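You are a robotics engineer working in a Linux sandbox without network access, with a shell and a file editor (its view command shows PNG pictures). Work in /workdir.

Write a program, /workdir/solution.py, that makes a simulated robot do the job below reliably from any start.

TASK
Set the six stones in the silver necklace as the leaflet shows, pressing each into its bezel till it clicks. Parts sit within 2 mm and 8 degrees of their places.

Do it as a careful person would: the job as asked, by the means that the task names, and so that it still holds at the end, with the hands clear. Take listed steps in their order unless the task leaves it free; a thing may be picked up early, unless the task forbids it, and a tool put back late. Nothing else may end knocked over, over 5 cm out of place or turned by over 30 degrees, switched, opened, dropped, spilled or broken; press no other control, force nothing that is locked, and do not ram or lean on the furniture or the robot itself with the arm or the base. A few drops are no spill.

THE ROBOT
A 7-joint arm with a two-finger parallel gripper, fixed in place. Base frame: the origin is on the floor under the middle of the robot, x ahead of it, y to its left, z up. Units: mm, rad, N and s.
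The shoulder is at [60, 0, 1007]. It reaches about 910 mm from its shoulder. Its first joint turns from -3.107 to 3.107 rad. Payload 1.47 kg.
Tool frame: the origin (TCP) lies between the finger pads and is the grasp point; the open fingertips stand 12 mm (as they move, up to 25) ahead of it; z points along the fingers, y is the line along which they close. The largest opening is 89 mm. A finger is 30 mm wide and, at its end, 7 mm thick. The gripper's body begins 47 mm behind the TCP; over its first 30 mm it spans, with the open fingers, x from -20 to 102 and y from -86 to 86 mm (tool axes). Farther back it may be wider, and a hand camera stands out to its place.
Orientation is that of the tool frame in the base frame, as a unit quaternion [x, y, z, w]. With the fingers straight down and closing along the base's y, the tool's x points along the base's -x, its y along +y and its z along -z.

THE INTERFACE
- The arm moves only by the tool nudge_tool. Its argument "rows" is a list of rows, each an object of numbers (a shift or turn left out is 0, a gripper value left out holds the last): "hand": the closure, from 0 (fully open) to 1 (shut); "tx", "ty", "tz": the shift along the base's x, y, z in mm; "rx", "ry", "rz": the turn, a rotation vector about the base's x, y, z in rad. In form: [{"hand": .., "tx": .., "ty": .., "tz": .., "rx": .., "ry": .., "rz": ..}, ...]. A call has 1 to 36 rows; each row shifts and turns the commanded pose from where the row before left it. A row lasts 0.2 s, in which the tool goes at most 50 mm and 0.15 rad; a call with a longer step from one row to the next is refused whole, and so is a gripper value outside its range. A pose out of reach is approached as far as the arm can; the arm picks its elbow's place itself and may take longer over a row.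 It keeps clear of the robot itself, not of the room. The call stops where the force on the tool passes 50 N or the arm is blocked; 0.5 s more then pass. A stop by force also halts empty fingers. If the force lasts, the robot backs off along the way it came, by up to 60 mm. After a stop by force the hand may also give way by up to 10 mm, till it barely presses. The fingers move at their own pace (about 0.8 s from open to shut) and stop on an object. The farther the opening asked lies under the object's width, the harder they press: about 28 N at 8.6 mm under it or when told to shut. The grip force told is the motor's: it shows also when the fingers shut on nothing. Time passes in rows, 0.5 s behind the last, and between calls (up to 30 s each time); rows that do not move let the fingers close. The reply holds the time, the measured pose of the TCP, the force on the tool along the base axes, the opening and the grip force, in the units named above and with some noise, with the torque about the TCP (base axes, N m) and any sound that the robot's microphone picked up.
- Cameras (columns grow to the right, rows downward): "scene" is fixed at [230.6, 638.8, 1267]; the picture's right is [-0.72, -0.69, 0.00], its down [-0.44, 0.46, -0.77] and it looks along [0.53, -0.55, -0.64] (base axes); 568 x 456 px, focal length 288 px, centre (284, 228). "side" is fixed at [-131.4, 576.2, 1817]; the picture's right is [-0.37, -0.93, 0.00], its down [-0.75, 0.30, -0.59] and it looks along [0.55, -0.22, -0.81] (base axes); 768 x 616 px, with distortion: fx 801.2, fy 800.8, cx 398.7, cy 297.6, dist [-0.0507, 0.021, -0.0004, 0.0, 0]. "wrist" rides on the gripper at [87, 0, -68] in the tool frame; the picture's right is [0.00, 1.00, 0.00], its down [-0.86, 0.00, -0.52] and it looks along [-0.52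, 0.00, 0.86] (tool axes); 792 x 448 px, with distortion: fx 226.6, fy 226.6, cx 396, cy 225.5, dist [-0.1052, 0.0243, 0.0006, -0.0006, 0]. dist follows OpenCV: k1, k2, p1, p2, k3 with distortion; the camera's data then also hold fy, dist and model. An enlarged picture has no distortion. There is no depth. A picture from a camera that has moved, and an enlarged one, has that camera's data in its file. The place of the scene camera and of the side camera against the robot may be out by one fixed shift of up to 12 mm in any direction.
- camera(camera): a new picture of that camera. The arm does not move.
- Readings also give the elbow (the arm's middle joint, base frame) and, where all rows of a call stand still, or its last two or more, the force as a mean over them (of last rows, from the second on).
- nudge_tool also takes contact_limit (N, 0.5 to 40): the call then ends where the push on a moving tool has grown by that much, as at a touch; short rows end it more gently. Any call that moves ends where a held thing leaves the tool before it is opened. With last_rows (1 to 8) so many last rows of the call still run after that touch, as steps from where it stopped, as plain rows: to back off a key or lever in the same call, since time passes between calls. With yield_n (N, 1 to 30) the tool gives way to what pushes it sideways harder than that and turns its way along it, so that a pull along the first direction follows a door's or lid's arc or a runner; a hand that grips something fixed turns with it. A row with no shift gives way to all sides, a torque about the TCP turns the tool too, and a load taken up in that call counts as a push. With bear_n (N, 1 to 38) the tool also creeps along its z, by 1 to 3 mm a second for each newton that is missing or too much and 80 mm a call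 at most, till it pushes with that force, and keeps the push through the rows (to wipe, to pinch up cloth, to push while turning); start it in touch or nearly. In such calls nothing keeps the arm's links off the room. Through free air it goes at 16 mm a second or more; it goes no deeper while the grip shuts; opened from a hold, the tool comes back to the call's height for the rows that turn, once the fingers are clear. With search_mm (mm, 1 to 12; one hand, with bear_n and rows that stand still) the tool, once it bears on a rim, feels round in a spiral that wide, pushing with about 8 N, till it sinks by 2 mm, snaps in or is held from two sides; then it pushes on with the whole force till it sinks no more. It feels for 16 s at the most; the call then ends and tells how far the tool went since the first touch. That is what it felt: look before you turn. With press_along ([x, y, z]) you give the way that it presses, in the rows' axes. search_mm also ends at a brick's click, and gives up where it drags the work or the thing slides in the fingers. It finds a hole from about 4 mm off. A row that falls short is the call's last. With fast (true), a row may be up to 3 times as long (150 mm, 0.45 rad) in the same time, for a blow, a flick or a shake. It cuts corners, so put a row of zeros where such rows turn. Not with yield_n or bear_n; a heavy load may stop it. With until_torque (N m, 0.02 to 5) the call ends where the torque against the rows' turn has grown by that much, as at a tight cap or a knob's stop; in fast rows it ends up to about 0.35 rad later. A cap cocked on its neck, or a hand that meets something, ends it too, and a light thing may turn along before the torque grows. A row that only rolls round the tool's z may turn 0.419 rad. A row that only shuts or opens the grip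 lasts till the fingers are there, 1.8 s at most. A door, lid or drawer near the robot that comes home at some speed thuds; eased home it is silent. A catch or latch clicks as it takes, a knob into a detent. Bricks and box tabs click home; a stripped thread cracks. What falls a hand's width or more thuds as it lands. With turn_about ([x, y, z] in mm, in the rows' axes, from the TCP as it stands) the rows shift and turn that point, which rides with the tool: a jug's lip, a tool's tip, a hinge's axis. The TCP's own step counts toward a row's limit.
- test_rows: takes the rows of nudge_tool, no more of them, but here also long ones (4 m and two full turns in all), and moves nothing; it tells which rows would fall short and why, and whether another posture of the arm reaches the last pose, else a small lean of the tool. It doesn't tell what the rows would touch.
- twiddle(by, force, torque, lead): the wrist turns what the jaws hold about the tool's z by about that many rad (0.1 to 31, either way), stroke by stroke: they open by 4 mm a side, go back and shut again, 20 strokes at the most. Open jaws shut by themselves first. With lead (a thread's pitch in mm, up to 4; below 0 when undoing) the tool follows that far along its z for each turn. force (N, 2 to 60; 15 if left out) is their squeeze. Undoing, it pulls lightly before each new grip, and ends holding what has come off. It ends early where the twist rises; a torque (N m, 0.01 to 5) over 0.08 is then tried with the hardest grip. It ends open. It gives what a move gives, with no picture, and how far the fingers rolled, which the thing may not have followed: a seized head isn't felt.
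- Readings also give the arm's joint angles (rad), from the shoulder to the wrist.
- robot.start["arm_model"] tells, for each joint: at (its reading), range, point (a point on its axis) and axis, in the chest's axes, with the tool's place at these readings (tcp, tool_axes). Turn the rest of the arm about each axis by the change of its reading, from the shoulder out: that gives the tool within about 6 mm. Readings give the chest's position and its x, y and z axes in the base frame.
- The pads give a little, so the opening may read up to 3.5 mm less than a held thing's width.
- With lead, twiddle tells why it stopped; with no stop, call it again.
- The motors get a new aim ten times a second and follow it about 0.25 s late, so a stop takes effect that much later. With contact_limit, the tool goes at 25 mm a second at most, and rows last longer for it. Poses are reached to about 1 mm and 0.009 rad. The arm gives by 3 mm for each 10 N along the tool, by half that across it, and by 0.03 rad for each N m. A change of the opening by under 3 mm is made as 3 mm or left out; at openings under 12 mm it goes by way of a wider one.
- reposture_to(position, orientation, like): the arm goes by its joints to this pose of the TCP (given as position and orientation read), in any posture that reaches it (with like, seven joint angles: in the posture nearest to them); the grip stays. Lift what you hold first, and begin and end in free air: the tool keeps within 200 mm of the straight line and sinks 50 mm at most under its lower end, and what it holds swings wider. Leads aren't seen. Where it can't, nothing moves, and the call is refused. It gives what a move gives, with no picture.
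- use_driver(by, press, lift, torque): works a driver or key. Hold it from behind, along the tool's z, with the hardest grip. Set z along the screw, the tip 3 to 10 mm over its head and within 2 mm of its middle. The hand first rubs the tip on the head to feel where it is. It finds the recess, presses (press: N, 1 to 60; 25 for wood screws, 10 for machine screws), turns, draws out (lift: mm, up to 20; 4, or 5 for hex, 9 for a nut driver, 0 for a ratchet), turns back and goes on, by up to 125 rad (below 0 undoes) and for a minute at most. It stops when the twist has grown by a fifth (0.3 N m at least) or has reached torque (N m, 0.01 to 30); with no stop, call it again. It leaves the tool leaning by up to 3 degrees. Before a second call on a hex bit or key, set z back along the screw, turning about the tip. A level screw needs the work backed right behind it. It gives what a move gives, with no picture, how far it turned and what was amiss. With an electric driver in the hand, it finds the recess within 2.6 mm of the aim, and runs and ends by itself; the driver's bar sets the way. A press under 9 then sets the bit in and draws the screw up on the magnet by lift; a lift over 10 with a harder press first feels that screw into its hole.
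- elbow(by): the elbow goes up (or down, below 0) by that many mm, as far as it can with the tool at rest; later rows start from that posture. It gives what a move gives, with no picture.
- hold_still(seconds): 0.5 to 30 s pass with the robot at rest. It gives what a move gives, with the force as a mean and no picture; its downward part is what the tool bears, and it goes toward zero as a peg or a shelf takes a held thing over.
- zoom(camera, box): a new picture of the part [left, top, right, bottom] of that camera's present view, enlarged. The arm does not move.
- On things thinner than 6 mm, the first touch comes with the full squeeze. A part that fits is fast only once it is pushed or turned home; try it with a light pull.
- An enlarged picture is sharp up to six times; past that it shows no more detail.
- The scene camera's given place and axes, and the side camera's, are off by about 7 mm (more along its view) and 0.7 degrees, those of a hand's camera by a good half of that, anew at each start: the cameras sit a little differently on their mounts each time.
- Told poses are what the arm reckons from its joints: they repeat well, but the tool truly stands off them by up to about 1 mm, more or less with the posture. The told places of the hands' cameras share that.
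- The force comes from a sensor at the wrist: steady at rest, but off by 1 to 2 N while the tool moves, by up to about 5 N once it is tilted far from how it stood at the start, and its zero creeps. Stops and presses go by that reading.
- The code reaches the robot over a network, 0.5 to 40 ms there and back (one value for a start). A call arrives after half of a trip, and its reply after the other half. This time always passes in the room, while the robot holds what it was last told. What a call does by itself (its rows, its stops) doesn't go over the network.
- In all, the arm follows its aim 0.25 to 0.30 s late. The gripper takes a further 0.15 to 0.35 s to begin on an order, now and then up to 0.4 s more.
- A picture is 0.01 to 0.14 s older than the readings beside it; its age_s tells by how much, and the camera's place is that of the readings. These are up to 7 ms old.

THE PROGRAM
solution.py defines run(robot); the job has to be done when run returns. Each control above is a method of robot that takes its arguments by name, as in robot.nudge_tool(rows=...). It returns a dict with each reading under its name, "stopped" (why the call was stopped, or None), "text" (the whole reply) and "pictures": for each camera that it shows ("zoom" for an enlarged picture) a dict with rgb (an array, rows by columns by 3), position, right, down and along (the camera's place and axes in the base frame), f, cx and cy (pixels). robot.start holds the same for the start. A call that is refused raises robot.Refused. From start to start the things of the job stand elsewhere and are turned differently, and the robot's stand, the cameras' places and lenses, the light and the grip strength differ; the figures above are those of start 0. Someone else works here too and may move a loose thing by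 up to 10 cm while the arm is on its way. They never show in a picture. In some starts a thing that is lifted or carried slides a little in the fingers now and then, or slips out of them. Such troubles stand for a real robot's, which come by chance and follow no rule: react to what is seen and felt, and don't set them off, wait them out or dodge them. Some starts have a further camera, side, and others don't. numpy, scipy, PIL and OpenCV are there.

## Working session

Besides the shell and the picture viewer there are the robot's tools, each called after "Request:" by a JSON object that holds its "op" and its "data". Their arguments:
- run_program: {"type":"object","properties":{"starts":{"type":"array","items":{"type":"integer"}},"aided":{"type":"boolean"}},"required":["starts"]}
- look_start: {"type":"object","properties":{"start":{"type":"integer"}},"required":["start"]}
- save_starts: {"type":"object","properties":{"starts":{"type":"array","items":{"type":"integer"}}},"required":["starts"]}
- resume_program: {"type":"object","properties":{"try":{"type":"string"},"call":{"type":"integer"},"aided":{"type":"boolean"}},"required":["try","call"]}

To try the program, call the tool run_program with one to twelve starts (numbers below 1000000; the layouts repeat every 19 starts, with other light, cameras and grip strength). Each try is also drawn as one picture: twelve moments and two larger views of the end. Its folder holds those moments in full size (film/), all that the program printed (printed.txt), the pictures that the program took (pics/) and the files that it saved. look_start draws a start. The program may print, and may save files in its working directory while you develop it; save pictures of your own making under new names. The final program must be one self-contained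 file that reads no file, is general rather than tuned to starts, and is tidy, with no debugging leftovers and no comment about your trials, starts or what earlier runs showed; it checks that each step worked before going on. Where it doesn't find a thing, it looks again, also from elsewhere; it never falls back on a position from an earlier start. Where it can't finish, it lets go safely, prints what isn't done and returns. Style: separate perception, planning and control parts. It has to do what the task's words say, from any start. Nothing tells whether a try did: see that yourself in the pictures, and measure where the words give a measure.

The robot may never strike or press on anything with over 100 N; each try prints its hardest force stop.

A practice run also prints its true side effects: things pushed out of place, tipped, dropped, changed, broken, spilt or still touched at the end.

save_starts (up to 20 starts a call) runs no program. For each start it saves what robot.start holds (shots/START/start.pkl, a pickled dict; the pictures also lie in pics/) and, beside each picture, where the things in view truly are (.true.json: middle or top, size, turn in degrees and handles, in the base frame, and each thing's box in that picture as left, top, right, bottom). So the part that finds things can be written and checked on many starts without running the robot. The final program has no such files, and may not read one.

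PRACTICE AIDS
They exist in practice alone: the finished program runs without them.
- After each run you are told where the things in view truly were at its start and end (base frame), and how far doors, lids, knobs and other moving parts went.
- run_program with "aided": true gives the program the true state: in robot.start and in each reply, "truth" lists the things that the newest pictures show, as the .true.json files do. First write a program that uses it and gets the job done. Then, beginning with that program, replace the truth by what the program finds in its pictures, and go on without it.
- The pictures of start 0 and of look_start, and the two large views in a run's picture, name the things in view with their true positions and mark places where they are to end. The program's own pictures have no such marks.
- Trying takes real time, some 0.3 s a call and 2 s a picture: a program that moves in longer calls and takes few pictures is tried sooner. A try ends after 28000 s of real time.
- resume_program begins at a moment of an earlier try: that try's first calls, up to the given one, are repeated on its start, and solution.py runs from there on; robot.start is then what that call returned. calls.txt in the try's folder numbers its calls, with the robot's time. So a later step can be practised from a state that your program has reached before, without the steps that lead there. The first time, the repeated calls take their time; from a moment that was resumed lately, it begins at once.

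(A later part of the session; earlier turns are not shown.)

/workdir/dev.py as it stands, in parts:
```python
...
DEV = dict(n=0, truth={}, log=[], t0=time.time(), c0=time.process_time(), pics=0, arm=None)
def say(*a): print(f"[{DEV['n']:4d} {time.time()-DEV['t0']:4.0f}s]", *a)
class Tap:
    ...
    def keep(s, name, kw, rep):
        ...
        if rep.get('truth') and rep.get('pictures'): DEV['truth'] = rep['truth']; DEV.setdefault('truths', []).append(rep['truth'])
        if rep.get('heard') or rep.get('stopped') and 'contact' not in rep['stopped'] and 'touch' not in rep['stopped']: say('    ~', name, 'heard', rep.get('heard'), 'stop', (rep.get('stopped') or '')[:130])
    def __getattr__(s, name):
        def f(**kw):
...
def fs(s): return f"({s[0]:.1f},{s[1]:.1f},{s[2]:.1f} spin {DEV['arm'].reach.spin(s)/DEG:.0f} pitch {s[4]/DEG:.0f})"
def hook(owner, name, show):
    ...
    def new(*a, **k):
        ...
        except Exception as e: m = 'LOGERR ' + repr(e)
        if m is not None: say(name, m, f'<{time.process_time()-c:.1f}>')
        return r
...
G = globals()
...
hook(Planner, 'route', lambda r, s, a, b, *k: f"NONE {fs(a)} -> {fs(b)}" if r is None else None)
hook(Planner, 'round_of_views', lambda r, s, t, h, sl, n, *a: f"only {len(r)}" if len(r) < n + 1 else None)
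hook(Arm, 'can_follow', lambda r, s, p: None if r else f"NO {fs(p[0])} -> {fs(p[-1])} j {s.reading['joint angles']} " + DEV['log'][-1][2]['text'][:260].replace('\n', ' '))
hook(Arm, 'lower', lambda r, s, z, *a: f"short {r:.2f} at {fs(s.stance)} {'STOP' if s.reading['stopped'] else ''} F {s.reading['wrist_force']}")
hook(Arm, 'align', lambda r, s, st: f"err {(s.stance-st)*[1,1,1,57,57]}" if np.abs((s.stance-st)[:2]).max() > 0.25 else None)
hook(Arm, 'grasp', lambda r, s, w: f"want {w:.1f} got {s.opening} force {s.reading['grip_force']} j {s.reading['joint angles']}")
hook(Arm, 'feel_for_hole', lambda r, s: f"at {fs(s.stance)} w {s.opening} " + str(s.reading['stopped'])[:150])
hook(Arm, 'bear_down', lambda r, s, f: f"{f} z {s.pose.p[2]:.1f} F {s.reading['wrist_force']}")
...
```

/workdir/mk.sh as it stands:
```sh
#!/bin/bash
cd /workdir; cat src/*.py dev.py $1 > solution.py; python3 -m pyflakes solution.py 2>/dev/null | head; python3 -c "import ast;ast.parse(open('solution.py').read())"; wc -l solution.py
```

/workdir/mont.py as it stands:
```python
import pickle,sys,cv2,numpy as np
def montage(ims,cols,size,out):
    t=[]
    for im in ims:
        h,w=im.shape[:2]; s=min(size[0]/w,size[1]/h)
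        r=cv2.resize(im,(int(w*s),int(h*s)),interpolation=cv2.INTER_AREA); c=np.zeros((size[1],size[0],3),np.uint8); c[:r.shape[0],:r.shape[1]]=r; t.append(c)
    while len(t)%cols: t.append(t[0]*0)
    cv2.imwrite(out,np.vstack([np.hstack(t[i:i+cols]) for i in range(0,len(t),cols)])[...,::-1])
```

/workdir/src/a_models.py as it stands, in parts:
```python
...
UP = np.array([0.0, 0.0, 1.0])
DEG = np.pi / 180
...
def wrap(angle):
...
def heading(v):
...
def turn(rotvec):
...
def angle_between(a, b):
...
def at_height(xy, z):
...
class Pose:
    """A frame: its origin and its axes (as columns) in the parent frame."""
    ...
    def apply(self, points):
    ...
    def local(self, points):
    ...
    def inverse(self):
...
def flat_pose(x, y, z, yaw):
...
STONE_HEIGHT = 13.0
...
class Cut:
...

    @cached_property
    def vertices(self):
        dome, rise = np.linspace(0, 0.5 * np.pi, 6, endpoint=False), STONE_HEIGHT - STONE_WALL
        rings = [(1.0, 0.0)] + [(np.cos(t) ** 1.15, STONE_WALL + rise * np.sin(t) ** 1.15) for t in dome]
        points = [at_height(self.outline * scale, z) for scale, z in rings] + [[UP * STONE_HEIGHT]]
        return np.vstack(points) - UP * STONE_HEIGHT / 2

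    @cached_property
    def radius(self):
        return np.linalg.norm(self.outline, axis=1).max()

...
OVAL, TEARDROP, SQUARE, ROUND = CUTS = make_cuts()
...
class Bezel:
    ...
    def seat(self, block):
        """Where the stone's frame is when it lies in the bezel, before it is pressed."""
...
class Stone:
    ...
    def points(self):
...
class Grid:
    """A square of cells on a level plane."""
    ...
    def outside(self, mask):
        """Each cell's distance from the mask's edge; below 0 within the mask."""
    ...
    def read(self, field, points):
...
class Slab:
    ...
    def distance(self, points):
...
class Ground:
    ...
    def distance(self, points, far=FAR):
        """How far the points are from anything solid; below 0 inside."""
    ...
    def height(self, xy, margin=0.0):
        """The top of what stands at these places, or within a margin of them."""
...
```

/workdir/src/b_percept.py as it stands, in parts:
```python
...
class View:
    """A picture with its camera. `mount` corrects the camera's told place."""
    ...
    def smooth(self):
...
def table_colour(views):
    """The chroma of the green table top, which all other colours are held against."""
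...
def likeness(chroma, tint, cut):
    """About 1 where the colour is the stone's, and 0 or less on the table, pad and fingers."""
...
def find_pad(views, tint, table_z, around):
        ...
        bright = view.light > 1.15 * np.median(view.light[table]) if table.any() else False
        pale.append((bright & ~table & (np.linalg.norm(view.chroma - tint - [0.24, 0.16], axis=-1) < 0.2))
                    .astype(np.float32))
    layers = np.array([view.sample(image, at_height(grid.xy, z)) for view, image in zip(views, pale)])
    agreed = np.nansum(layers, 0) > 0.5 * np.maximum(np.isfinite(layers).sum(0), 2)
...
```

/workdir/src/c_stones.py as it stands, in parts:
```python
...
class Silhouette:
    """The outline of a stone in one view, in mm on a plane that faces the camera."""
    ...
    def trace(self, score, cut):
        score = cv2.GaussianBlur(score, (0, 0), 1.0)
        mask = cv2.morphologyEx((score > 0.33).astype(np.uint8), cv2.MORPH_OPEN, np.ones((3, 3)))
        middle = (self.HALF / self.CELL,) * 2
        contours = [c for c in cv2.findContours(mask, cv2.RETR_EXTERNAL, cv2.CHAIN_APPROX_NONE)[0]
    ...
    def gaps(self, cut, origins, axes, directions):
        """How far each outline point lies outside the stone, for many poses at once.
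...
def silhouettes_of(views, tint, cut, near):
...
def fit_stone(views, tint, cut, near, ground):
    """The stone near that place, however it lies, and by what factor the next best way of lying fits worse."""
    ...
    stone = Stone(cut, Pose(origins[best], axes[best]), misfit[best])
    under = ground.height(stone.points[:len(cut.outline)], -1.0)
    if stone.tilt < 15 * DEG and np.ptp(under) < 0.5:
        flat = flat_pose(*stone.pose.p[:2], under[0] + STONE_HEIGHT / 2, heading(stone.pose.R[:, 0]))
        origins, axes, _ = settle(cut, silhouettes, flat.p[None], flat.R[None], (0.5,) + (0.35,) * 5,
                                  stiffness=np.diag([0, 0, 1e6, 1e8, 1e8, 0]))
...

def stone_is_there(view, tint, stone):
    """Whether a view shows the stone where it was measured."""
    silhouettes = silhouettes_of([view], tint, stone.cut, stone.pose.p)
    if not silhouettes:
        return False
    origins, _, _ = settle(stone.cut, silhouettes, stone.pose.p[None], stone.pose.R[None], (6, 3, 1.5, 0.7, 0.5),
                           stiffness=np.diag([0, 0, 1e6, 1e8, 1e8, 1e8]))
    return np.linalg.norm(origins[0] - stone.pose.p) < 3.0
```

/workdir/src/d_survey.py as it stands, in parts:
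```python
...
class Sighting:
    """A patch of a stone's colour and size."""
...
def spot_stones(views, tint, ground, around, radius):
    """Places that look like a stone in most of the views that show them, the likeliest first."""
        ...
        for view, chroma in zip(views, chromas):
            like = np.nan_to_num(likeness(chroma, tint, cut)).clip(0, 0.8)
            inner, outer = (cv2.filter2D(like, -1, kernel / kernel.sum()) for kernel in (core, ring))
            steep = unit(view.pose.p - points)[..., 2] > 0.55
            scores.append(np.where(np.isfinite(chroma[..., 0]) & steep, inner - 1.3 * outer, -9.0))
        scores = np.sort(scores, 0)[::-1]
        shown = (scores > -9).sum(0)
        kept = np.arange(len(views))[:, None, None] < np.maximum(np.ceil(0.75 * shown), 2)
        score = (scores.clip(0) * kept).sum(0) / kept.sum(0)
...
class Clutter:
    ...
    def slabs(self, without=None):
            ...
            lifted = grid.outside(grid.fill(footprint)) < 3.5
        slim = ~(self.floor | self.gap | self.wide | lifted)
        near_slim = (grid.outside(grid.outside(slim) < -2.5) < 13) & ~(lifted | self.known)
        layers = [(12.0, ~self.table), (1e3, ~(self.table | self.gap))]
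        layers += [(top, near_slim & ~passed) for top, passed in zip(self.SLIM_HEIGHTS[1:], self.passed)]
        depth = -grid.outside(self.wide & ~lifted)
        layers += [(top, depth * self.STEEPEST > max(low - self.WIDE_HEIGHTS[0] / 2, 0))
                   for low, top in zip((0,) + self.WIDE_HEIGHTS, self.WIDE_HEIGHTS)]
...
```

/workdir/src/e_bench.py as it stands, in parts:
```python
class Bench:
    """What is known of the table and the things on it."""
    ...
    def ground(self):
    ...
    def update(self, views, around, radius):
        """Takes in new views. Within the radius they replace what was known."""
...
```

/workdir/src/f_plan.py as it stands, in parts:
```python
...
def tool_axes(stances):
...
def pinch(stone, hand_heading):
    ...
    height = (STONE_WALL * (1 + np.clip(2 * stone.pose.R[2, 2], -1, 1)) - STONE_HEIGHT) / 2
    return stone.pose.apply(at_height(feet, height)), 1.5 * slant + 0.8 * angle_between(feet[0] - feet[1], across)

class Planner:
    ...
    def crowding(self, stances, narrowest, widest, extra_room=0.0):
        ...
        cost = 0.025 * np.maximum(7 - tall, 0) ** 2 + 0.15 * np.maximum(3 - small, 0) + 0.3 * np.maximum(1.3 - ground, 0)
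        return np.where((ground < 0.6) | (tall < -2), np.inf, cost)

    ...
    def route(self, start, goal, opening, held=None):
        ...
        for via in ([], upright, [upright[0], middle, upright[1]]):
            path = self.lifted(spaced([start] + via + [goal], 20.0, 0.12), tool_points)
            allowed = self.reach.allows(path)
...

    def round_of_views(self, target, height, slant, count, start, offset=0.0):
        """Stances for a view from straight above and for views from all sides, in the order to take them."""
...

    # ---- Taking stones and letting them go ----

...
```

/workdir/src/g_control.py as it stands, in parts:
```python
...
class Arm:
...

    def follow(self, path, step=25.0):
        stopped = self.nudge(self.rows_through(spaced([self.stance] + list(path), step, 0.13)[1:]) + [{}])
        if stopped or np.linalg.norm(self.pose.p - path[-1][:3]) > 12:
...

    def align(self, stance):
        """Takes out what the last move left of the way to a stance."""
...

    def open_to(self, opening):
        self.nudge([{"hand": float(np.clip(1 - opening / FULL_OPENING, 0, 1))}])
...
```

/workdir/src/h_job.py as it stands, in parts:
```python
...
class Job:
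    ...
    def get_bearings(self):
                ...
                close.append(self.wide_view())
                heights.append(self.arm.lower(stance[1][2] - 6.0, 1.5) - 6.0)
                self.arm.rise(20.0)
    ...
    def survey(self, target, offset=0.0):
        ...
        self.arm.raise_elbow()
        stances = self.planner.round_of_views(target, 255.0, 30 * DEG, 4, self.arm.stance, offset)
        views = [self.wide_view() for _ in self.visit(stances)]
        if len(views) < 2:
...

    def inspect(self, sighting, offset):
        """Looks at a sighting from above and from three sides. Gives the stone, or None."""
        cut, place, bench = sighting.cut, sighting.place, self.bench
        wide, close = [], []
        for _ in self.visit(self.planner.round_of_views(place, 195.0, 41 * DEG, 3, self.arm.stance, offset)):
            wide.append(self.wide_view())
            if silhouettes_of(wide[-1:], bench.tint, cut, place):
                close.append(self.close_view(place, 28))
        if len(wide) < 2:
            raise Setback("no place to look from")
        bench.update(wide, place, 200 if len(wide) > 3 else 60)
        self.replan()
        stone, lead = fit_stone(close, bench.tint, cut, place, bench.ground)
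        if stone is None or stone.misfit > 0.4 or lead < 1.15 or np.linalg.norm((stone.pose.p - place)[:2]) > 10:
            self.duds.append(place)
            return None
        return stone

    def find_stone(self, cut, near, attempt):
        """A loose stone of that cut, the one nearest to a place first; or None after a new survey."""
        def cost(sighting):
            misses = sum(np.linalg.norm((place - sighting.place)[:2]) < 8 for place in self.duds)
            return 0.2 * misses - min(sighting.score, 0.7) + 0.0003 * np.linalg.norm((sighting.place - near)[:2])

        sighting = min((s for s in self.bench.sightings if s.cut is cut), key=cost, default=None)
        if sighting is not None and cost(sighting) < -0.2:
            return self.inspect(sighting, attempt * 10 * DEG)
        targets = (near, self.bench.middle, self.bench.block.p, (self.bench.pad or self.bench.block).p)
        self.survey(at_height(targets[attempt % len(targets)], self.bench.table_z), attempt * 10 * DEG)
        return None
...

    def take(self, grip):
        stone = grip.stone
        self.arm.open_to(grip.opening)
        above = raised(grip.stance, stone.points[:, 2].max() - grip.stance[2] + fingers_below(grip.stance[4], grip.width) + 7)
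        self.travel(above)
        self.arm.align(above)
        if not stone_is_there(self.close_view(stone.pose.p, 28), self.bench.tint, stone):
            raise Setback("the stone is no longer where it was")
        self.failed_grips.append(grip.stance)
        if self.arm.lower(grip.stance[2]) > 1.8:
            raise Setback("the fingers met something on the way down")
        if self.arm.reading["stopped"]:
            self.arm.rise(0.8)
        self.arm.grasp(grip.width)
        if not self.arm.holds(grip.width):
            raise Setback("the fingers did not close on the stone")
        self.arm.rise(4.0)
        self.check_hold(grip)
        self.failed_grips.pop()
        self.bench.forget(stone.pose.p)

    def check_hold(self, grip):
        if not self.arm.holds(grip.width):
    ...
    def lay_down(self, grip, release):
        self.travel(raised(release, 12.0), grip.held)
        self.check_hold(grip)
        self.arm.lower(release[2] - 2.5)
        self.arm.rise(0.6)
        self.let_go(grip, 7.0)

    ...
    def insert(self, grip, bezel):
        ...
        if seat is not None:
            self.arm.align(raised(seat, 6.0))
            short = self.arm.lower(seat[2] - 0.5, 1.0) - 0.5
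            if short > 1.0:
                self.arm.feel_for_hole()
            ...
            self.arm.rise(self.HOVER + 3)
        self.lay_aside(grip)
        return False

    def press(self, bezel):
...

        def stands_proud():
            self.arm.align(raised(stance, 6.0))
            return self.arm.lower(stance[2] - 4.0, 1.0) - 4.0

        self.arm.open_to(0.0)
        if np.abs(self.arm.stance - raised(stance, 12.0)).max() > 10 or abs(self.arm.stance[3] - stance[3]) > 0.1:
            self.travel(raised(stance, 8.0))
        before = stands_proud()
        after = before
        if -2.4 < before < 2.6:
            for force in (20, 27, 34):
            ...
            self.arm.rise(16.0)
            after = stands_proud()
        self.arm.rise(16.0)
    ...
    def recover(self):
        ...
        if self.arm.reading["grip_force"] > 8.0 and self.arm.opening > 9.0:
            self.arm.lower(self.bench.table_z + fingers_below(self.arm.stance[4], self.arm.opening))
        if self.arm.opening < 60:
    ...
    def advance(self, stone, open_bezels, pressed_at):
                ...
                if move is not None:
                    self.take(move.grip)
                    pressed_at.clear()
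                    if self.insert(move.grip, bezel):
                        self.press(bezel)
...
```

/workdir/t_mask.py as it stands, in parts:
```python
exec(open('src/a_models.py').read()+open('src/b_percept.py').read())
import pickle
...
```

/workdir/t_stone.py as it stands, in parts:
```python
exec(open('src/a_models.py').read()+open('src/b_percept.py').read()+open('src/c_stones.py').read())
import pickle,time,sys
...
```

```bash
cd /workdir && cat > off.py <<'E'
"""offline helpers: load current sources and the views of a run"""
import glob,pickle,json,os,sys,time
exec(''.join(open(f).read() for f in sorted(glob.glob('/workdir/src/*.py'))))
from mont import montage
np.set_printoptions(precision=2,suppress=True,linewidth=200)
class Run:
    def __init__(s,name):
        s.d='/workdir/runs/'+name; s.L=pickle.load(open(s.d+'/calls.pkl','rb'))
        files=sorted(glob.glob(s.d+'/pics/*.json'),key=lambda f:int(os.path.basename(f).split('_')[0])); s.file={}
        files=[f for f in files if not f.endswith('.true.json') and not os.path.basename(f).startswith('000')]
        calls=[i for i,(n,k,r) in enumerate(s.L) if i and r.get('pictures')]
        assert len(calls)==len(files),(len(calls),len(files))
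        s.file=dict(zip(calls,files)); s.mount=np.zeros(6)
        for l in open(s.d+'/printed.txt'):
            if ' calibrate ' in l:
                import re; g=re.findall(r'\[([^\[\]]*)\]',l); f=lambda t:np.array(t.split(),float)
                s.mount=np.r_[f(g[2]),f(g[3])*DEG]; s.block=flat_pose(*f(g[1]),float(l.split('yaw ')[1].split()[0])*DEG)
    def view(s,i):
        p=dict(list(s.L[i][2]['pictures'].values())[0]); p['rgb']=cv2.imread(s.file[i][:-5]+'.png')[...,::-1].copy(); return View(p,s.mount)
    def last(s,upto,kind,n): return [i for i in s.file if i<=upto and s.L[i][0]==kind][-n:]
    def views(s,upto,kind,n): return [s.view(i) for i in s.last(upto,kind,n)]
    def truth(s,upto):
        T={}
        for i in sorted(s.file):
            if i<=upto:
                new={}
                for t in s.L[i][2].get('truth',[]): new.setdefault(t['name'],[]).append(t)
                T.update({k:v for k,v in new.items() if len(v)>=len(T.get(k,[]))})
        return sum(T.values(),[])
    def updates(s):
        import re
        return [(int(m[1]),int(m[2]),int(m[3])) for m in re.finditer(r'\[ *(\d+) +\d+s\] update n(\d+) r(\d+)',open(s.d+'/printed.txt').read())]
def heights_picture(G,centre,half,cell=1.0,top=120):
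    g=Grid(centre,half,cell); H=G.height(g.xy)-G.table_z
    im=cv2.applyColorMap(np.clip(np.sqrt(H/top)*255,0,255).astype(np.uint8),cv2.COLORMAP_TURBO)[...,::-1].copy()
    return im,g
E
cat > t1.py <<'E'
from off import *
r=Run('014_start15'); V=r.views(44,'camera',5); b=Bench(r.block,V); b.update(V,r.block.p,440); 
P=np.array([510,191,736.]); W=r.views(252,'camera',4); b.update(W,P,200); Z=r.views(252,'zoom',4)
st,lead=fit_stone(Z,b.tint,TEARDROP,P,b.ground); pl=Planner(Reach(np.array([60,0,1007.])),b,st)
im,g=heights_picture(pl.everything,P,90,0.4)
for t in r.truth(252):
    if 'size' in t and t['size'][0]<35: cv2.circle(im,tuple(((np.array(t['centre'][:2])-g.corner)/g.cell).astype(int)),int(t['size'][0]/2/g.cell),(255,255,255),1)
montage([im[::-1]]+[v.rgb for v in Z]+[W[0].rgb],3,(600,450),'v/m.png')
E
python3 t1.py
```

```text
(no output)
```

View /workdir/v/m.png

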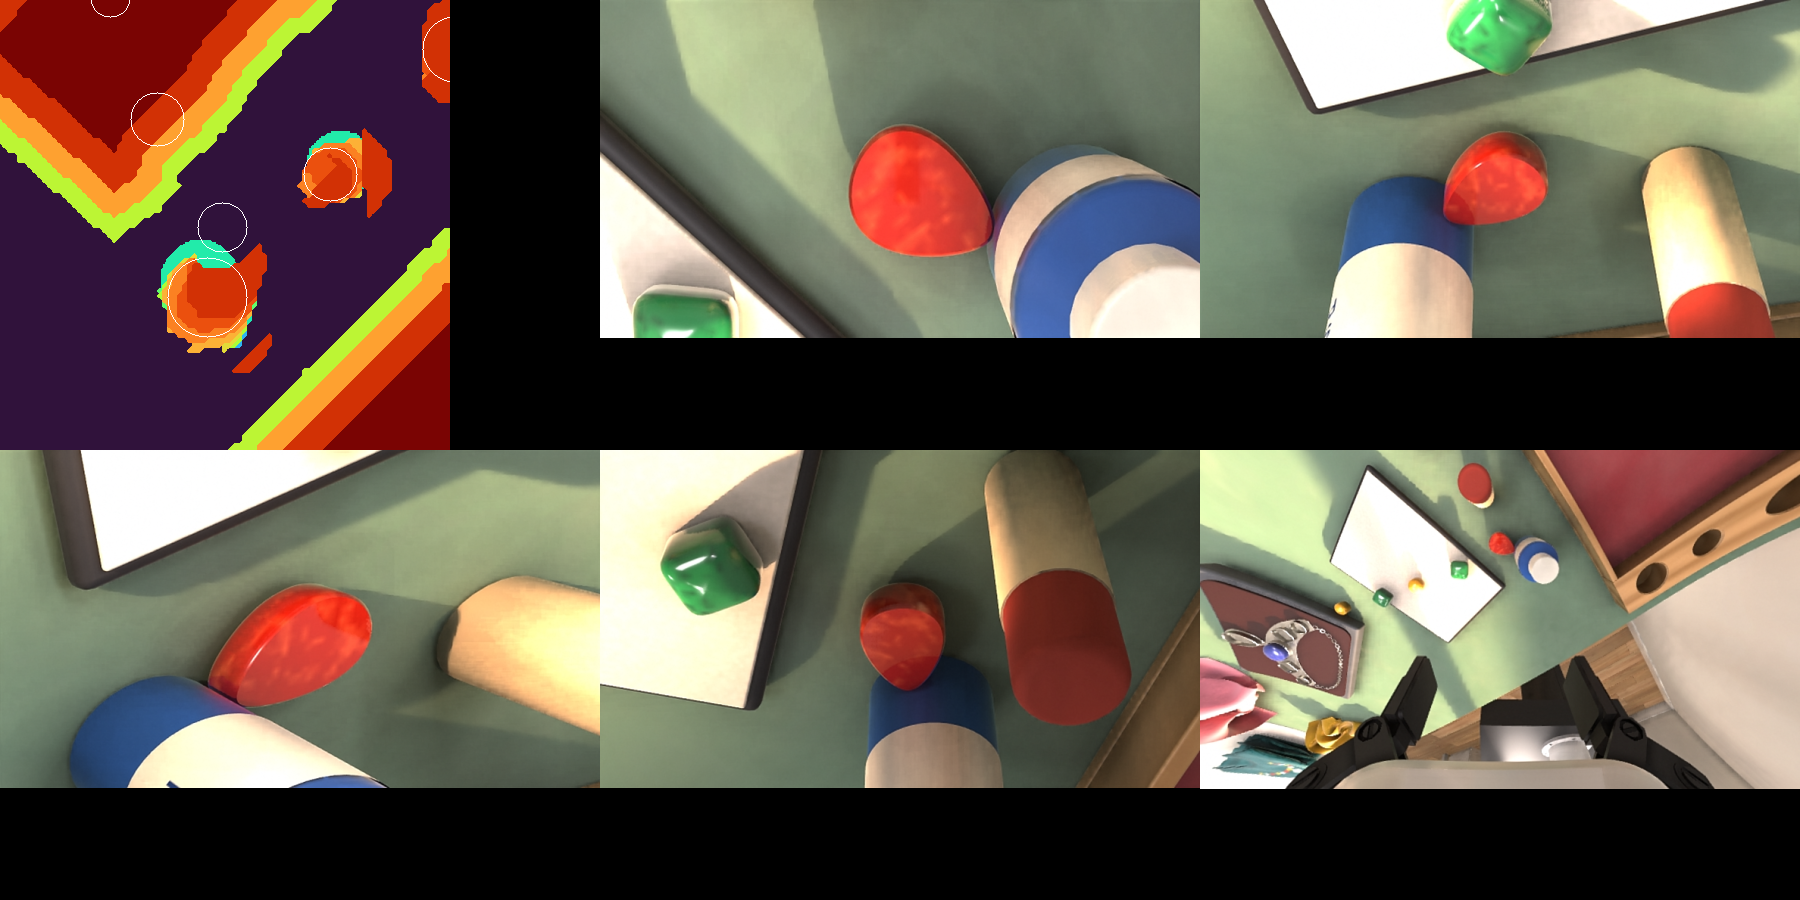

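```bash
cd /workdir && cat > t2.py <<'E'
from off import *
r=Run('014_start13'); V=r.views(204,'camera',4); tint=table_colour(V); ims=[]
def overlay(s,st=None):
    im=np.clip(s.patch,0,255).astype(np.uint8).copy()
    if s.points is not None:
      for q in s.points: cv2.circle(im,tuple(((q+s.HALF)/s.CELL).round().astype(int)),1,(255,255,255),-1)
    if st is not None:
        v=(st.points-s.eye)@s.axes; uv=((v[:,:2]*s.range/v[:,2:]+s.HALF)/s.CELL*16).astype(np.int32)
        cv2.polylines(im,[cv2.convexHull(uv)],True,(255,0,255),1,cv2.LINE_AA,4)
    return im
if __name__=='__main__':
  st=Stone(SQUARE,Pose(np.array([707.1,315.4,736.2]),turn(UP*-42*DEG)@turn([np.pi,0,0])))
  for i in (212,239):
    v=r.views(i,'zoom',1)[0]; s=Silhouette(v,tint,SQUARE,st.pose.p); ims+=[v.rgb,overlay(s,st)]; print(stone_is_there(v,tint,st))
  montage(ims,4,(450,300),'v/m.png')
E
python3 t2.py
```

```text
False
True
```

View /workdir/v/m.png

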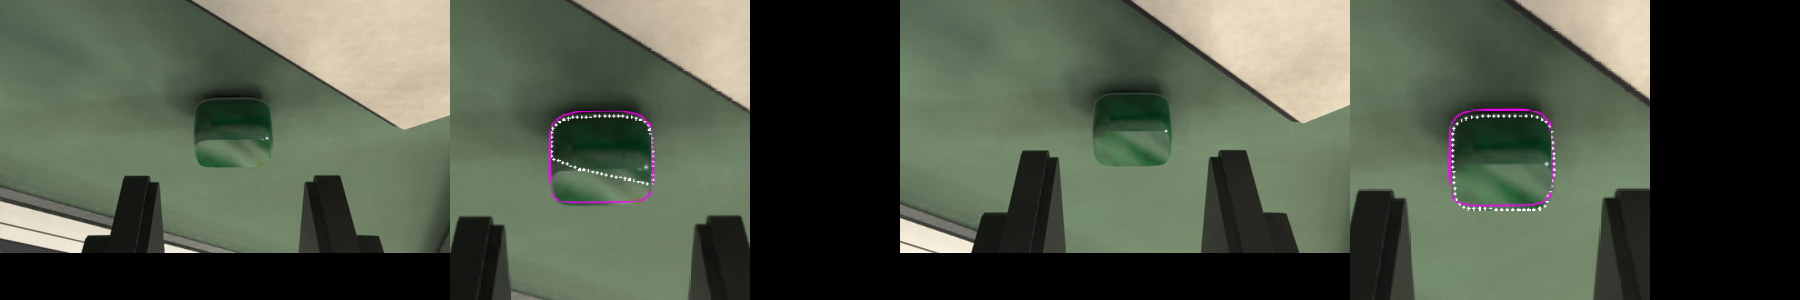

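```bash
cd /workdir && cat > ed.py <<'E'
P={k:f'/workdir/src/{n}.py' for k,n in dict(A='a_models',B='b_percept',C='c_stones',D='d_survey',E='e_bench',F='f_plan',G='g_control',H='h_job').items()}; P['dev']='/workdir/dev.py'
def sub(k,a,b):
    s=open(P[k]).read(); assert s.count(a)==1,(k,s.count(a),a); open(P[k],'w').write(s.replace(a,b))
def between(k,a,b,new):
    s=open(P[k]).read(); assert s.count(a)==1,(k,s.count(a),a); i=s.index(a); j=s.index(b,i+1) if b else len(s); open(P[k],'w').write(s[:i]+new+s[j:])
E
python3 - <<'E'
from ed import *
between('C','def stone_is_there',None,'''def stone_is_there(view, tint, stone):
    """Whether a view shows the stone where it was measured. Glare may hide a part of it."""
    return any(np.percentile(s.gaps(stone.cut, stone.pose.p[None], stone.pose.R[None], 96)[0], 90) < 2.8
               for s in silhouettes_of([view], tint, stone.cut, stone.pose.p))


''')
sub('C','''        mask = cv2.morphologyEx((score > 0.33).astype(np.uint8), cv2.MORPH_OPEN, np.ones((3, 3)))
''','''        backdrop = np.percentile([score[0], score[-1], score[:, 0], score[:, -1]], 80)
        mask = cv2.morphologyEx((score > np.clip(backdrop + 0.2, 0.33, 0.7)).astype(np.uint8), cv2.MORPH_OPEN, np.ones((3, 3)))
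''')
sub('C','''    under = ground.height(stone.points[:len(cut.outline)], -1.0)
    if stone.tilt < 15 * DEG and np.ptp(under) < 0.5:
        flat = flat_pose(*stone.pose.p[:2], under[0] + STONE_HEIGHT / 2, heading(stone.pose.R[:, 0]))
''','''    under = ground.height(stone.pose.p)
    if stone.tilt < 15 * DEG and ground.height(stone.points, -1.0).max() < under + 0.5:
        flat = flat_pose(*stone.pose.p[:2], under + STONE_HEIGHT / 2, heading(stone.pose.R[:, 0]))
''')
sub('B','''        pale.append((bright & ~table & (np.linalg.norm(view.chroma - tint - [0.24, 0.16], axis=-1) < 0.2))
                    .astype(np.float32))
''','''        white = (np.linalg.norm(view.chroma - tint - [0.24, 0.16], axis=-1) < 0.2) | (view.smooth.min(-1) > 215)
        pale.append((bright & white & ~table).astype(np.float32))
''')
sub('D','''            like = np.nan_to_num(likeness(chroma, tint, cut)).clip(0, 0.8)
''','''            like = np.nan_to_num(likeness(chroma, tint, cut)).clip(0, 0.8)
            _, patches, sizes, _ = cv2.connectedComponentsWithStats((like > 0.62).astype(np.uint8))
            large = (sizes[:, cv2.CC_STAT_AREA] * grid.cell ** 2 > 2600)[patches] & (patches > 0)
''')
sub('D','''inner - 1.3 * outer, -9.0))''','''(inner - 1.3 * outer) * ~large, -9.0))''')
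sub('D','np.maximum(np.ceil(0.75 * shown), 2)','np.maximum(np.ceil(0.75 * shown), min(len(views), 2))')
between('D','        slim = ~(self.floor','        depth = -grid','''        slim = ~(self.floor | self.gap | self.wide | lifted)
        foot = (grid.outside(grid.outside(slim) < -2.5) < 6) & ~(lifted | self.known)
        waist = grid.outside(grid.outside(foot & ~self.passed[3] & ~self.passed[4]) < -2.5) < 7
        layers = [(12.0, ~self.table), (1e3, ~(self.table | self.gap))]
        layers += [(top, (foot if top < 25 else waist) & ~passed) for top, passed in zip(self.SLIM_HEIGHTS[1:], self.passed)]
''')
# control
between('G','    def align(self','    def open_to','''    def lower(self, stance, beyond=0.0, step=2.0):
        """Lines up over a stance and goes down to it and `beyond`, but stops at a touch.

        Gives how far above the stance the tool stayed.
        """
        here, goal = self.stance, raised(stance, -beyond)
        rows = self.rows_through(spaced([here, np.r_[goal[:2], here[2], goal[3:]], goal], step, 0.05)[1:])
        if np.abs(here - goal)[3:].max() < 0.012:
            rows = [{key: row[key] for key in ("tx", "ty", "tz")} for row in rows]
        self.nudge(rows + [{}], contact_limit=2.5)
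        return self.pose.p[2] - stance[2]

''')
sub('G','def follow(self, path, step=25.0):','def follow(self, path):')
sub('G','step, 0.13)[1:])','40.0, 0.145)[1:])')
sub('F','spaced([start] + via + [goal], 20.0, 0.12)','spaced([start] + via + [goal], 24.0, 0.14)')
sub('F','''    @cached_property
    def held(self):
        """The stone in the tool frame."""
        return Stone(self.stone.cut, tool_pose(self.stance).inverse() @ self.stone.pose)
''','''    @cached_property
    def held(self):
        """The stone in the tool frame."""
        return Stone(self.stone.cut, tool_pose(self.stance).inverse() @ self.stone.pose)

    def as_made(self, place):
        """The grip that results with the TCP at this place; the jaws centre the stone."""
        miss = tool_pose(self.stance).local(place) * [1, 0, 1]
        return Grip(np.r_[tool_pose(self.stance).apply(miss), self.stance[3:]], self.width, self.opening, self.stone)
''')
sub('F','1.5 * slant + 0.8 * angle_between','1.5 * slant + 1.2 * angle_between')
# job
sub('H','heights.append(self.arm.lower(stance[1][2] - 6.0, 1.5) - 6.0)','heights.append(self.arm.lower(stance[1], 6.0))')
between('H','    def inspect(self','    def find_stone','''    def inspect(self, sighting, offset):
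        """Looks at a sighting from above and from three sides. Gives the stone, or None."""
        def nearest(sightings, reach):
            places = [s.place for s in sightings if s.cut is cut and s.score > 0.4 and bench.is_loose(s.place)]
            found = min(places, key=lambda p: np.linalg.norm(p - place), default=place)
            return found if np.linalg.norm(found - place) < reach else place

        cut, place, bench = sighting.cut, sighting.place, self.bench
        wide, close = [], []
        for _ in self.visit(self.planner.views_from_above(place, 195.0, self.arm.stance)):
            wide.append(self.wide_view())
            place = nearest(spot_stones(wide, bench.tint, bench.ground, place, 120), 120)
            close.append(self.close_view(place, 28))
            break
        for _ in self.visit(self.planner.views_all_round(place, 195.0, 41 * DEG, 3, self.arm.stance, offset)):
            wide.append(self.wide_view())
            close.append(self.close_view(place, 28))
        if len(wide) < 2:
            raise Setback("no place to look from")
        bench.update(wide, place, 200 if len(wide) > 3 else 60)
        self.replan()
        place = nearest(bench.sightings, 15)
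        stone, lead = fit_stone(close, bench.tint, cut, place, bench.ground)
        if stone is None or stone.misfit > 0.36 or lead < 1.2 or np.linalg.norm((stone.pose.p - place)[:2]) > 12:
            self.duds.append(place)
            return None
        return stone

''')
sub('H','''        stances = self.planner.round_of_views(target, 255.0, 30 * DEG, 4, self.arm.stance, offset)
''','''        stances = self.planner.views_all_round(target, 255.0, 30 * DEG, 4, self.arm.stance, offset)
''')
between('F','    def round_of_views','    # ---- Taking','''    def views_from_above(self, target, height, start):
        """Stances for a view from nearly straight above, the best first."""
        bearings = start[3] + np.arange(0, 360, 60) * DEG
        return [c[1] for c in sorted(self.lookouts(target, height, 6 * DEG, bearings, start), key=lambda c: c[2])]

    def views_all_round(self, target, height, slant, count, start, offset):
        """Stances for views from all sides, in the order to take them."""
        def cost(choice):
            apart = [abs(wrap(a[0] - b[0])) for a, b in itertools.combinations(choice, 2)]
            return sum(c[2] for c in choice) + np.sum(1.5 / np.array(apart))

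        bearings = self.reach.outward(target) + offset + np.arange(0, 360, 30) * DEG
        around = self.lookouts(target, height, slant, bearings, start)
        around = min(itertools.combinations(around, min(count, len(around))), key=cost)
        stances = sorted((c[1] for c in around), key=lambda stance: stance[3])
        return stances[::-1] if stances and abs(stances[-1][3] - start[3]) < abs(stances[0][3] - start[3]) else stances

''')
between('H','    def take(self','    def check_hold','''    def take(self, grip):
        """Picks a stone up. Gives the grip as it truly came about."""
        stone = grip.stone
        self.failed_grips.append(grip.stance)
        self.arm.open_to(grip.opening)
        clear = stone.points[:, 2].max() + 6 + fingers_below(grip.stance[4], grip.width)
        self.travel(raised(grip.stance, clear - grip.stance[2]))
        if not stone_is_there(self.close_view(stone.pose.p, 28), self.bench.tint, stone):
            raise Setback("the stone is no longer where it was")
        if self.arm.lower(grip.stance, 0.2) > 1.8:
            raise Setback("the fingers met something on the way down")
        if self.arm.reading["stopped"]:
            self.arm.rise(0.6)
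        grip = grip.as_made(self.arm.pose.p)
        self.arm.grasp(grip.width)
        if not self.arm.holds(grip.width):
            raise Setback("the fingers did not close on the stone")
        self.failed_grips.pop()
        self.bench.forget(stone.pose.p)
        return grip

''')
sub('H','''        self.arm.lower(release[2] - 2.5)
        self.arm.rise(0.6)
''','''        self.arm.lower(release, 3.0, 1.0)
''')
sub('H','self.travel(raised(release, 12.0), grip.held)','self.travel(raised(release, 7.0), grip.held)')
sub('H','''            self.arm.align(raised(seat, 6.0))
            short = self.arm.lower(seat[2] - 0.5, 1.0) - 0.5
''','''            short = self.arm.lower(seat, 0.7, 1.5)
''')
sub('H','''        def stands_proud():
            self.arm.align(raised(stance, 6.0))
            return self.arm.lower(stance[2] - 4.0, 1.0) - 4.0

''','')
sub('H','''        if np.abs(self.arm.stance - raised(stance, 12.0)).max() > 10 or abs(self.arm.stance[3] - stance[3]) > 0.1:
            self.travel(raised(stance, 8.0))
        before = stands_proud()
        after = before
''','''        if (np.abs(self.arm.stance - raised(stance, 16.0)) > [13, 13, 12, 0.1, 0.1]).any():
            self.travel(raised(stance, 8.0))
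        before = after = self.arm.lower(stance, 4.0, 1.5)
''')
sub('H','after = stands_proud()','after = self.arm.lower(stance, 4.0, 1.5)')
sub('H','self.arm.lower(self.bench.table_z + fingers_below(self.arm.stance[4], self.arm.opening))',
 '''here = self.arm.stance
            self.arm.lower(raised(here, self.bench.table_z + fingers_below(here[4], self.arm.opening) - here[2]))''')
sub('H','''                    self.take(move.grip)
                    pressed_at.clear()
                    if self.insert(move.grip, bezel):''','''                    pressed_at.clear()
                    if self.insert(self.take(move.grip), bezel):''')
sub('H','''        self.take(move.grip)
        self.lay_down(move.grip, move.release)
''','''        self.lay_down(self.take(move.grip), move.release)
''')
sub('H','''        self.lay_aside(grip)
        return False''','''        self.lay_aside(grip)
        return False''')
between('dev',"hook(Arm, 'align'","hook(Arm, 'grasp'",'')
sub('dev',"'round_of_views'","'views_all_round'"); sub('dev','if len(r) < n + 1 else','if len(r) < n else')
sub('dev','''f"short {r:.2f} at {fs(s.stance)} {'STOP' if s.reading['stopped'] else ''} F {s.reading['wrist_force']}"''','''f"short {r:.2f} off {s.stance[:2]-z[:2]} {'STOP' if s.reading['stopped'] else ''}"''')
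sub('dev',"'contact' not in rep['stopped'] and 'touch' not in rep['stopped']","'changed by as much' not in rep['stopped'] and 'it sank and bears' not in rep['stopped']")
sub('dev','''str(s.reading['stopped'])[:150]''','''str(s.reading['stopped'])[18:50]''')
sub('dev','''say(name, m, f'<{time.process_time()-c:.1f}>')''','''say(name, m, f'<{time.process_time()-c:.1f}>' if time.process_time()-c > 4 else '')''')
E
python3 t1.py; cat >> t1.py <<'E'
print(b.pad and b.pad.p, st.pose.p, st.tilt/DEG)
ms=pl.turning_moves(st,np.array([450,150,860,1.0,0]),[])
for m in ms[:5]: print(m.cost,m.grip.stance/[1,1,1,DEG,DEG],m.release/[1,1,1,DEG,DEG])
E
python3 t1.py
```

```text
[476.28 285.61 740.1 ] [510.21 190.84 736.53] 176.98226810893928
```

View /workdir/v/m.png

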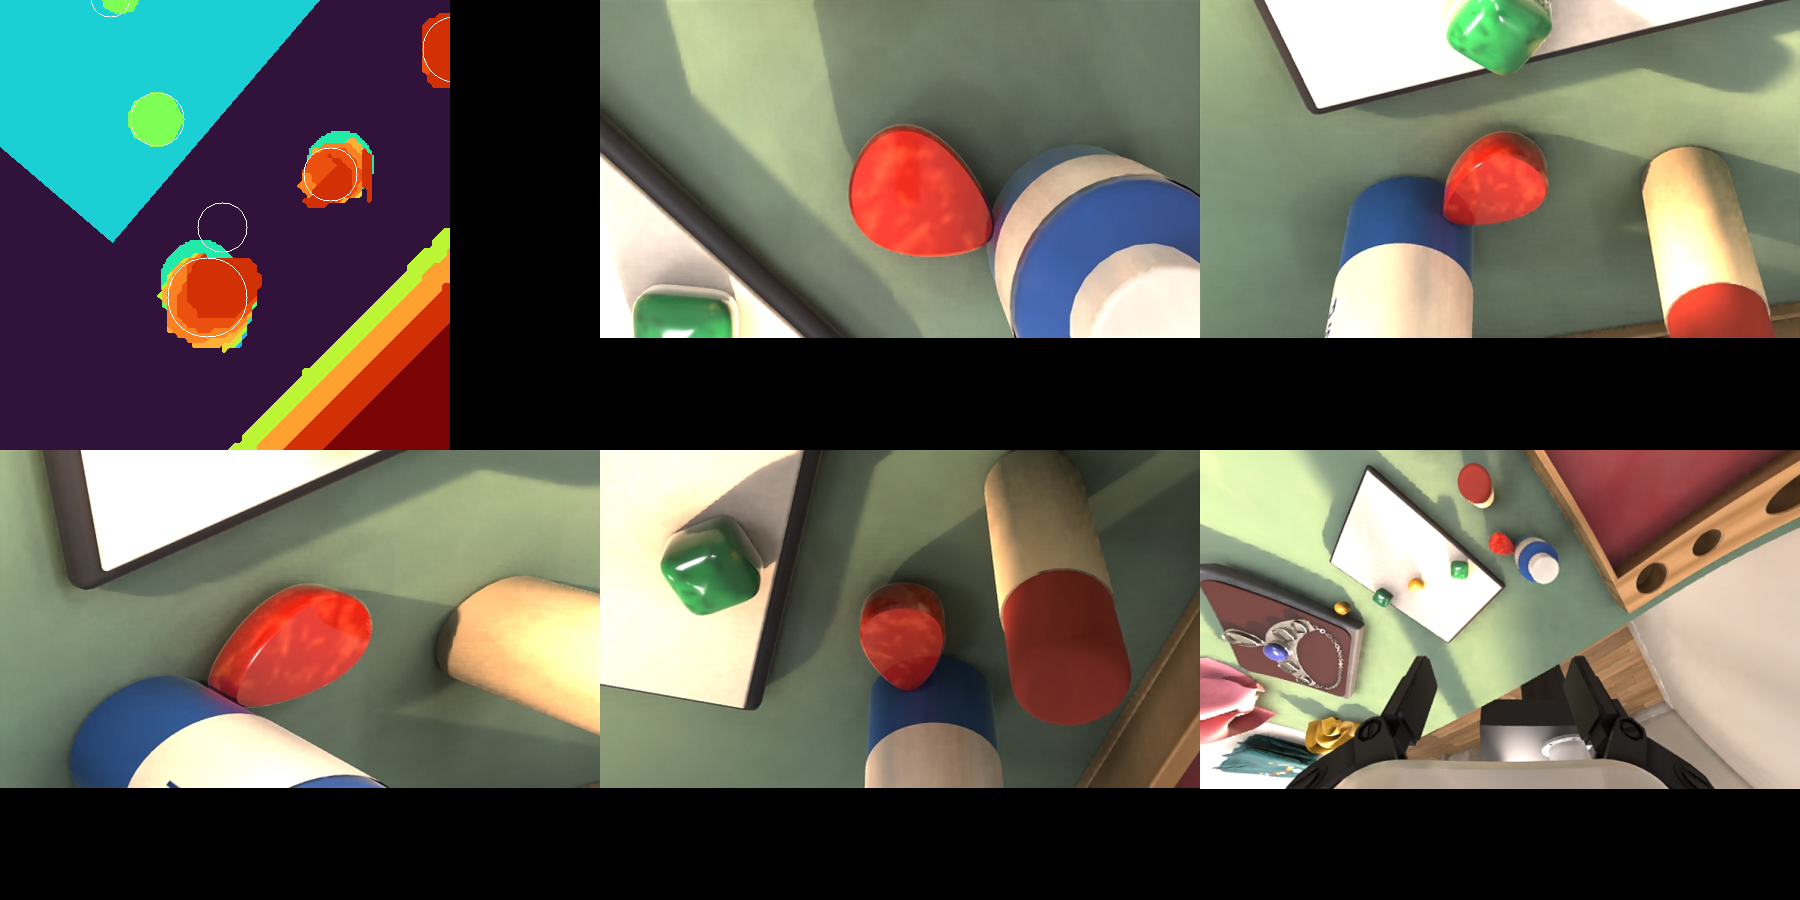

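```bash
cd /workdir && cat >> t1.py <<'E'
print('spots',pl.roomy_spots[0][:4],pl.roomy_spots[1])
S,W_,O,pr=pl.grips(st,heading(st.pose.R[:,0])+pl.ALL_ROUND,pl.PITCHES,np.arange(-12,13,3),(2.6,4.0,6.5),[])
ok=pl.reach.allows(S); S,W_,O,pr=S[ok],W_[ok],O[ok],pr[ok]; print(len(S))
pts,room=pl.body(S,hand_points(W_,O)); g=(pl.ground.distance(pts)-room); t=pl.tall.distance(pts)-room
k=np.where(g.min(1)>0.6)[0]; k=k[np.argsort(-t.min(1)[k])][:12]
for i in k: j=t[i].argmin(); print(S[i]/[1,1,1,DEG,DEG],round(W_[i],1),round(O[i],1),round(t[i,j],1),HAND[j,:3] if j<len(HAND) else 'arm',pts[i,j])
E
python3 t1.py
```

```text
[476.28 285.61 740.1 ] [510.21 190.84 736.53] 176.98226810893928
spots [[189.8  399.48 730.1 ]
 [315.8  333.48 730.1 ]
 [237.8  381.48 730.1 ]
 [279.8  357.48 730.1 ]] [0.   0.   0.   0.   0.   0.   0.   0.   0.03 0.04 0.08 0.14 0.14 0.09]
3642
[510.6  186.54 765.48  83.22  24.  ] 20.3 25.3 -3.9 [ -37.   52. -155.] [550.79  84.23 892.03]
[510.67 187.11 764.2   83.22  24.  ] 20.3 25.3 -4.4 [-22. -10. -48.] [496.06 148.94 799.1 ]
[510.67 187.11 764.2   83.22  24.  ] 20.3 32.3 -4.6 [-20.  50. -60.] [571.32 136.92 810.88]
[509.46 204.94 757.07 -81.78  63.  ] 21.5 26.5 -4.6 [15.   3.5  0. ] [497.11 173.21 758.8 ]
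[510.6  186.54 765.48  83.22  24.  ] 20.3 32.3 -4.9 [-20.  50. -60.] [571.25 136.35 812.16]
[ 510.71  192.01  769.15 -111.78  -32.  ] 20.1 25.1 -4.9 [ 22. -10. -48.] [503.63 147.35 798.2 ]
[ 510.71  192.01  769.15 -111.78  -32.  ] 20.1 32.1 -4.9 [ 22. -10. -48.] [503.63 147.35 798.2 ]
[510.21 190.75 769.01  68.22  35.  ] 20.1 25.1 -5.1 [-22.  10. -48.] [502.59 144.74 795.71]
[510.21 190.75 769.01  68.22  35.  ] 20.1 32.1 -5.1 [-22.  10. -48.] [502.59 144.74 795.71]
[ 509.77  189.64  767.56 -111.78  -32.  ] 20.1 32.1 -5.2 [ 22. -10. -48.] [502.69 144.99 796.61]
[ 509.77  189.64  767.56 -111.78  -32.  ] 20.1 25.1 -5.2 [ 22. -10. -48.] [502.69 144.99 796.61]
[ 508.82  187.28  765.97 -111.78  -32.  ] 20.1 32.1 -5.3 [-22. -10. -48.] [515.59 177.28 818.34]
```

```bash
cd /workdir && python3 - <<'E'
from ed import *
sub('F','(tall < -2)','(tall < -7)')
E
python3 t1.py | head -7
cat > exp1.py <<'E'


def peek(job, cut, p, tag):
    job.arm.picture()
    c = [t for t in DEV['truth'] if t['name'].startswith(cut.name)]
    if not c: say('   peek', tag, 'unseen'); return
    t = min(c, key=lambda t: np.linalg.norm(np.array(t['centre']) - p))
    say('   peek', tag, 'in tool', job.arm.pose.local(np.array(t['centre'])).round(0), 'at', t['centre'], 'tilt', t['tilt'], 'yaw', t['yaw'], 'w', job.arm.opening)
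def lay_down(self, grip, release):
    P = lambda tag: peek(self, grip.stone.cut, self.arm.pose.apply(grip.held.pose.p), tag)
    self.travel(raised(release, 7.0), grip.held)
    self.check_hold(grip)
    up = tool_axes(release)[2]; say('   fall', round((grip.held.points @ up).min() + fingers_below(release[4], grip.width), 1))
    P('above')
    self.arm.lower(release, 3.0, 1.0)
    P('down')
    p = self.arm.pose.apply(grip.held.pose.p)
    self.arm.open_to(grip.width + 7); self.arm.nudge([{}] * 3)
    P('open')
    self.bench.sightings.append(Sighting(grip.stone.cut, p, 1.0))
    self.arm.rise(24.0); peek(self, grip.stone.cut, p, 'risen')
    self.replan(); self.last = p
Job.lay_down = lay_down
def job_run(self):
    self.get_bearings()
    self.survey(at_height((self.bench.pad or self.bench.block).p, self.bench.table_z))
    T = {}
    for tr in DEV['truths']:
        for t in tr:
            if t['name'].endswith('stone') and t['tilt'] > 5: T[tuple(t['centre'])] = t
    for t in sorted(T.values(), key=lambda t: -t['tilt'])[:3]:
        cut = [c for c in CUTS if t['name'].startswith(c.name)][0]; self.last = np.array(t['centre']); say('#### ', t['name'], t['tilt'])
        for attempt in range(5 if t['tilt'] > 60 else 2):
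            try:
                stone = self.inspect(Sighting(cut, self.last, 1), attempt * 10 * DEG)
                if stone is None: continue
                self.last = stone.pose.p
                if stone.tilt < 6 * DEG: break
                self.replan(stone)
                move = self.choose(self.planner.turning_moves(stone, self.arm.stance, self.failed_grips))
                if move is None: break
                self.lay_down(self.take(move.grip), move.release)
                if angle_between(tool_axes(move.release) @ move.grip.held.pose.R[:, 2], UP) < 45 * DEG and [x for x in DEV['truth'] if x['name'] == t['name'] and x['tilt'] == 0 and np.linalg.norm(x['centre'] - self.last) < 20]: break
            except Setback as e:
                say('SETBACK', e); self.recover(); self.replan()
    return []
Job.run = job_run
E
./mk.sh exp1.py
```

```text
[476.28 285.61 740.1 ] [510.21 190.84 736.53] 176.98226810893928
6.396264089510263 [ 509.1   187.97  764.79 -111.78  -32.  ] [427.62 136.1  755.13 -60.    63.  ]
6.8783175270352634 [512.1  199.18 764.2   83.22 -24.  ] [427.43 134.58 755.13 -60.    63.  ]
6.880159660856301 [509.46 204.94 757.07 -81.78  63.  ] [365.03 305.41 759.38 -75.   -40.  ]
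6.99469571090458 [510.21 190.75 769.01  68.22  35.  ] [353.5  331.82 768.64 135.    24.  ]
7.277535406735856 [510.67 187.11 764.2   83.22  24.  ] [356.89 329.65 764.59 135.    12.  ]
spots [[189.8  399.48 730.1 ]
1817 solution.py
```

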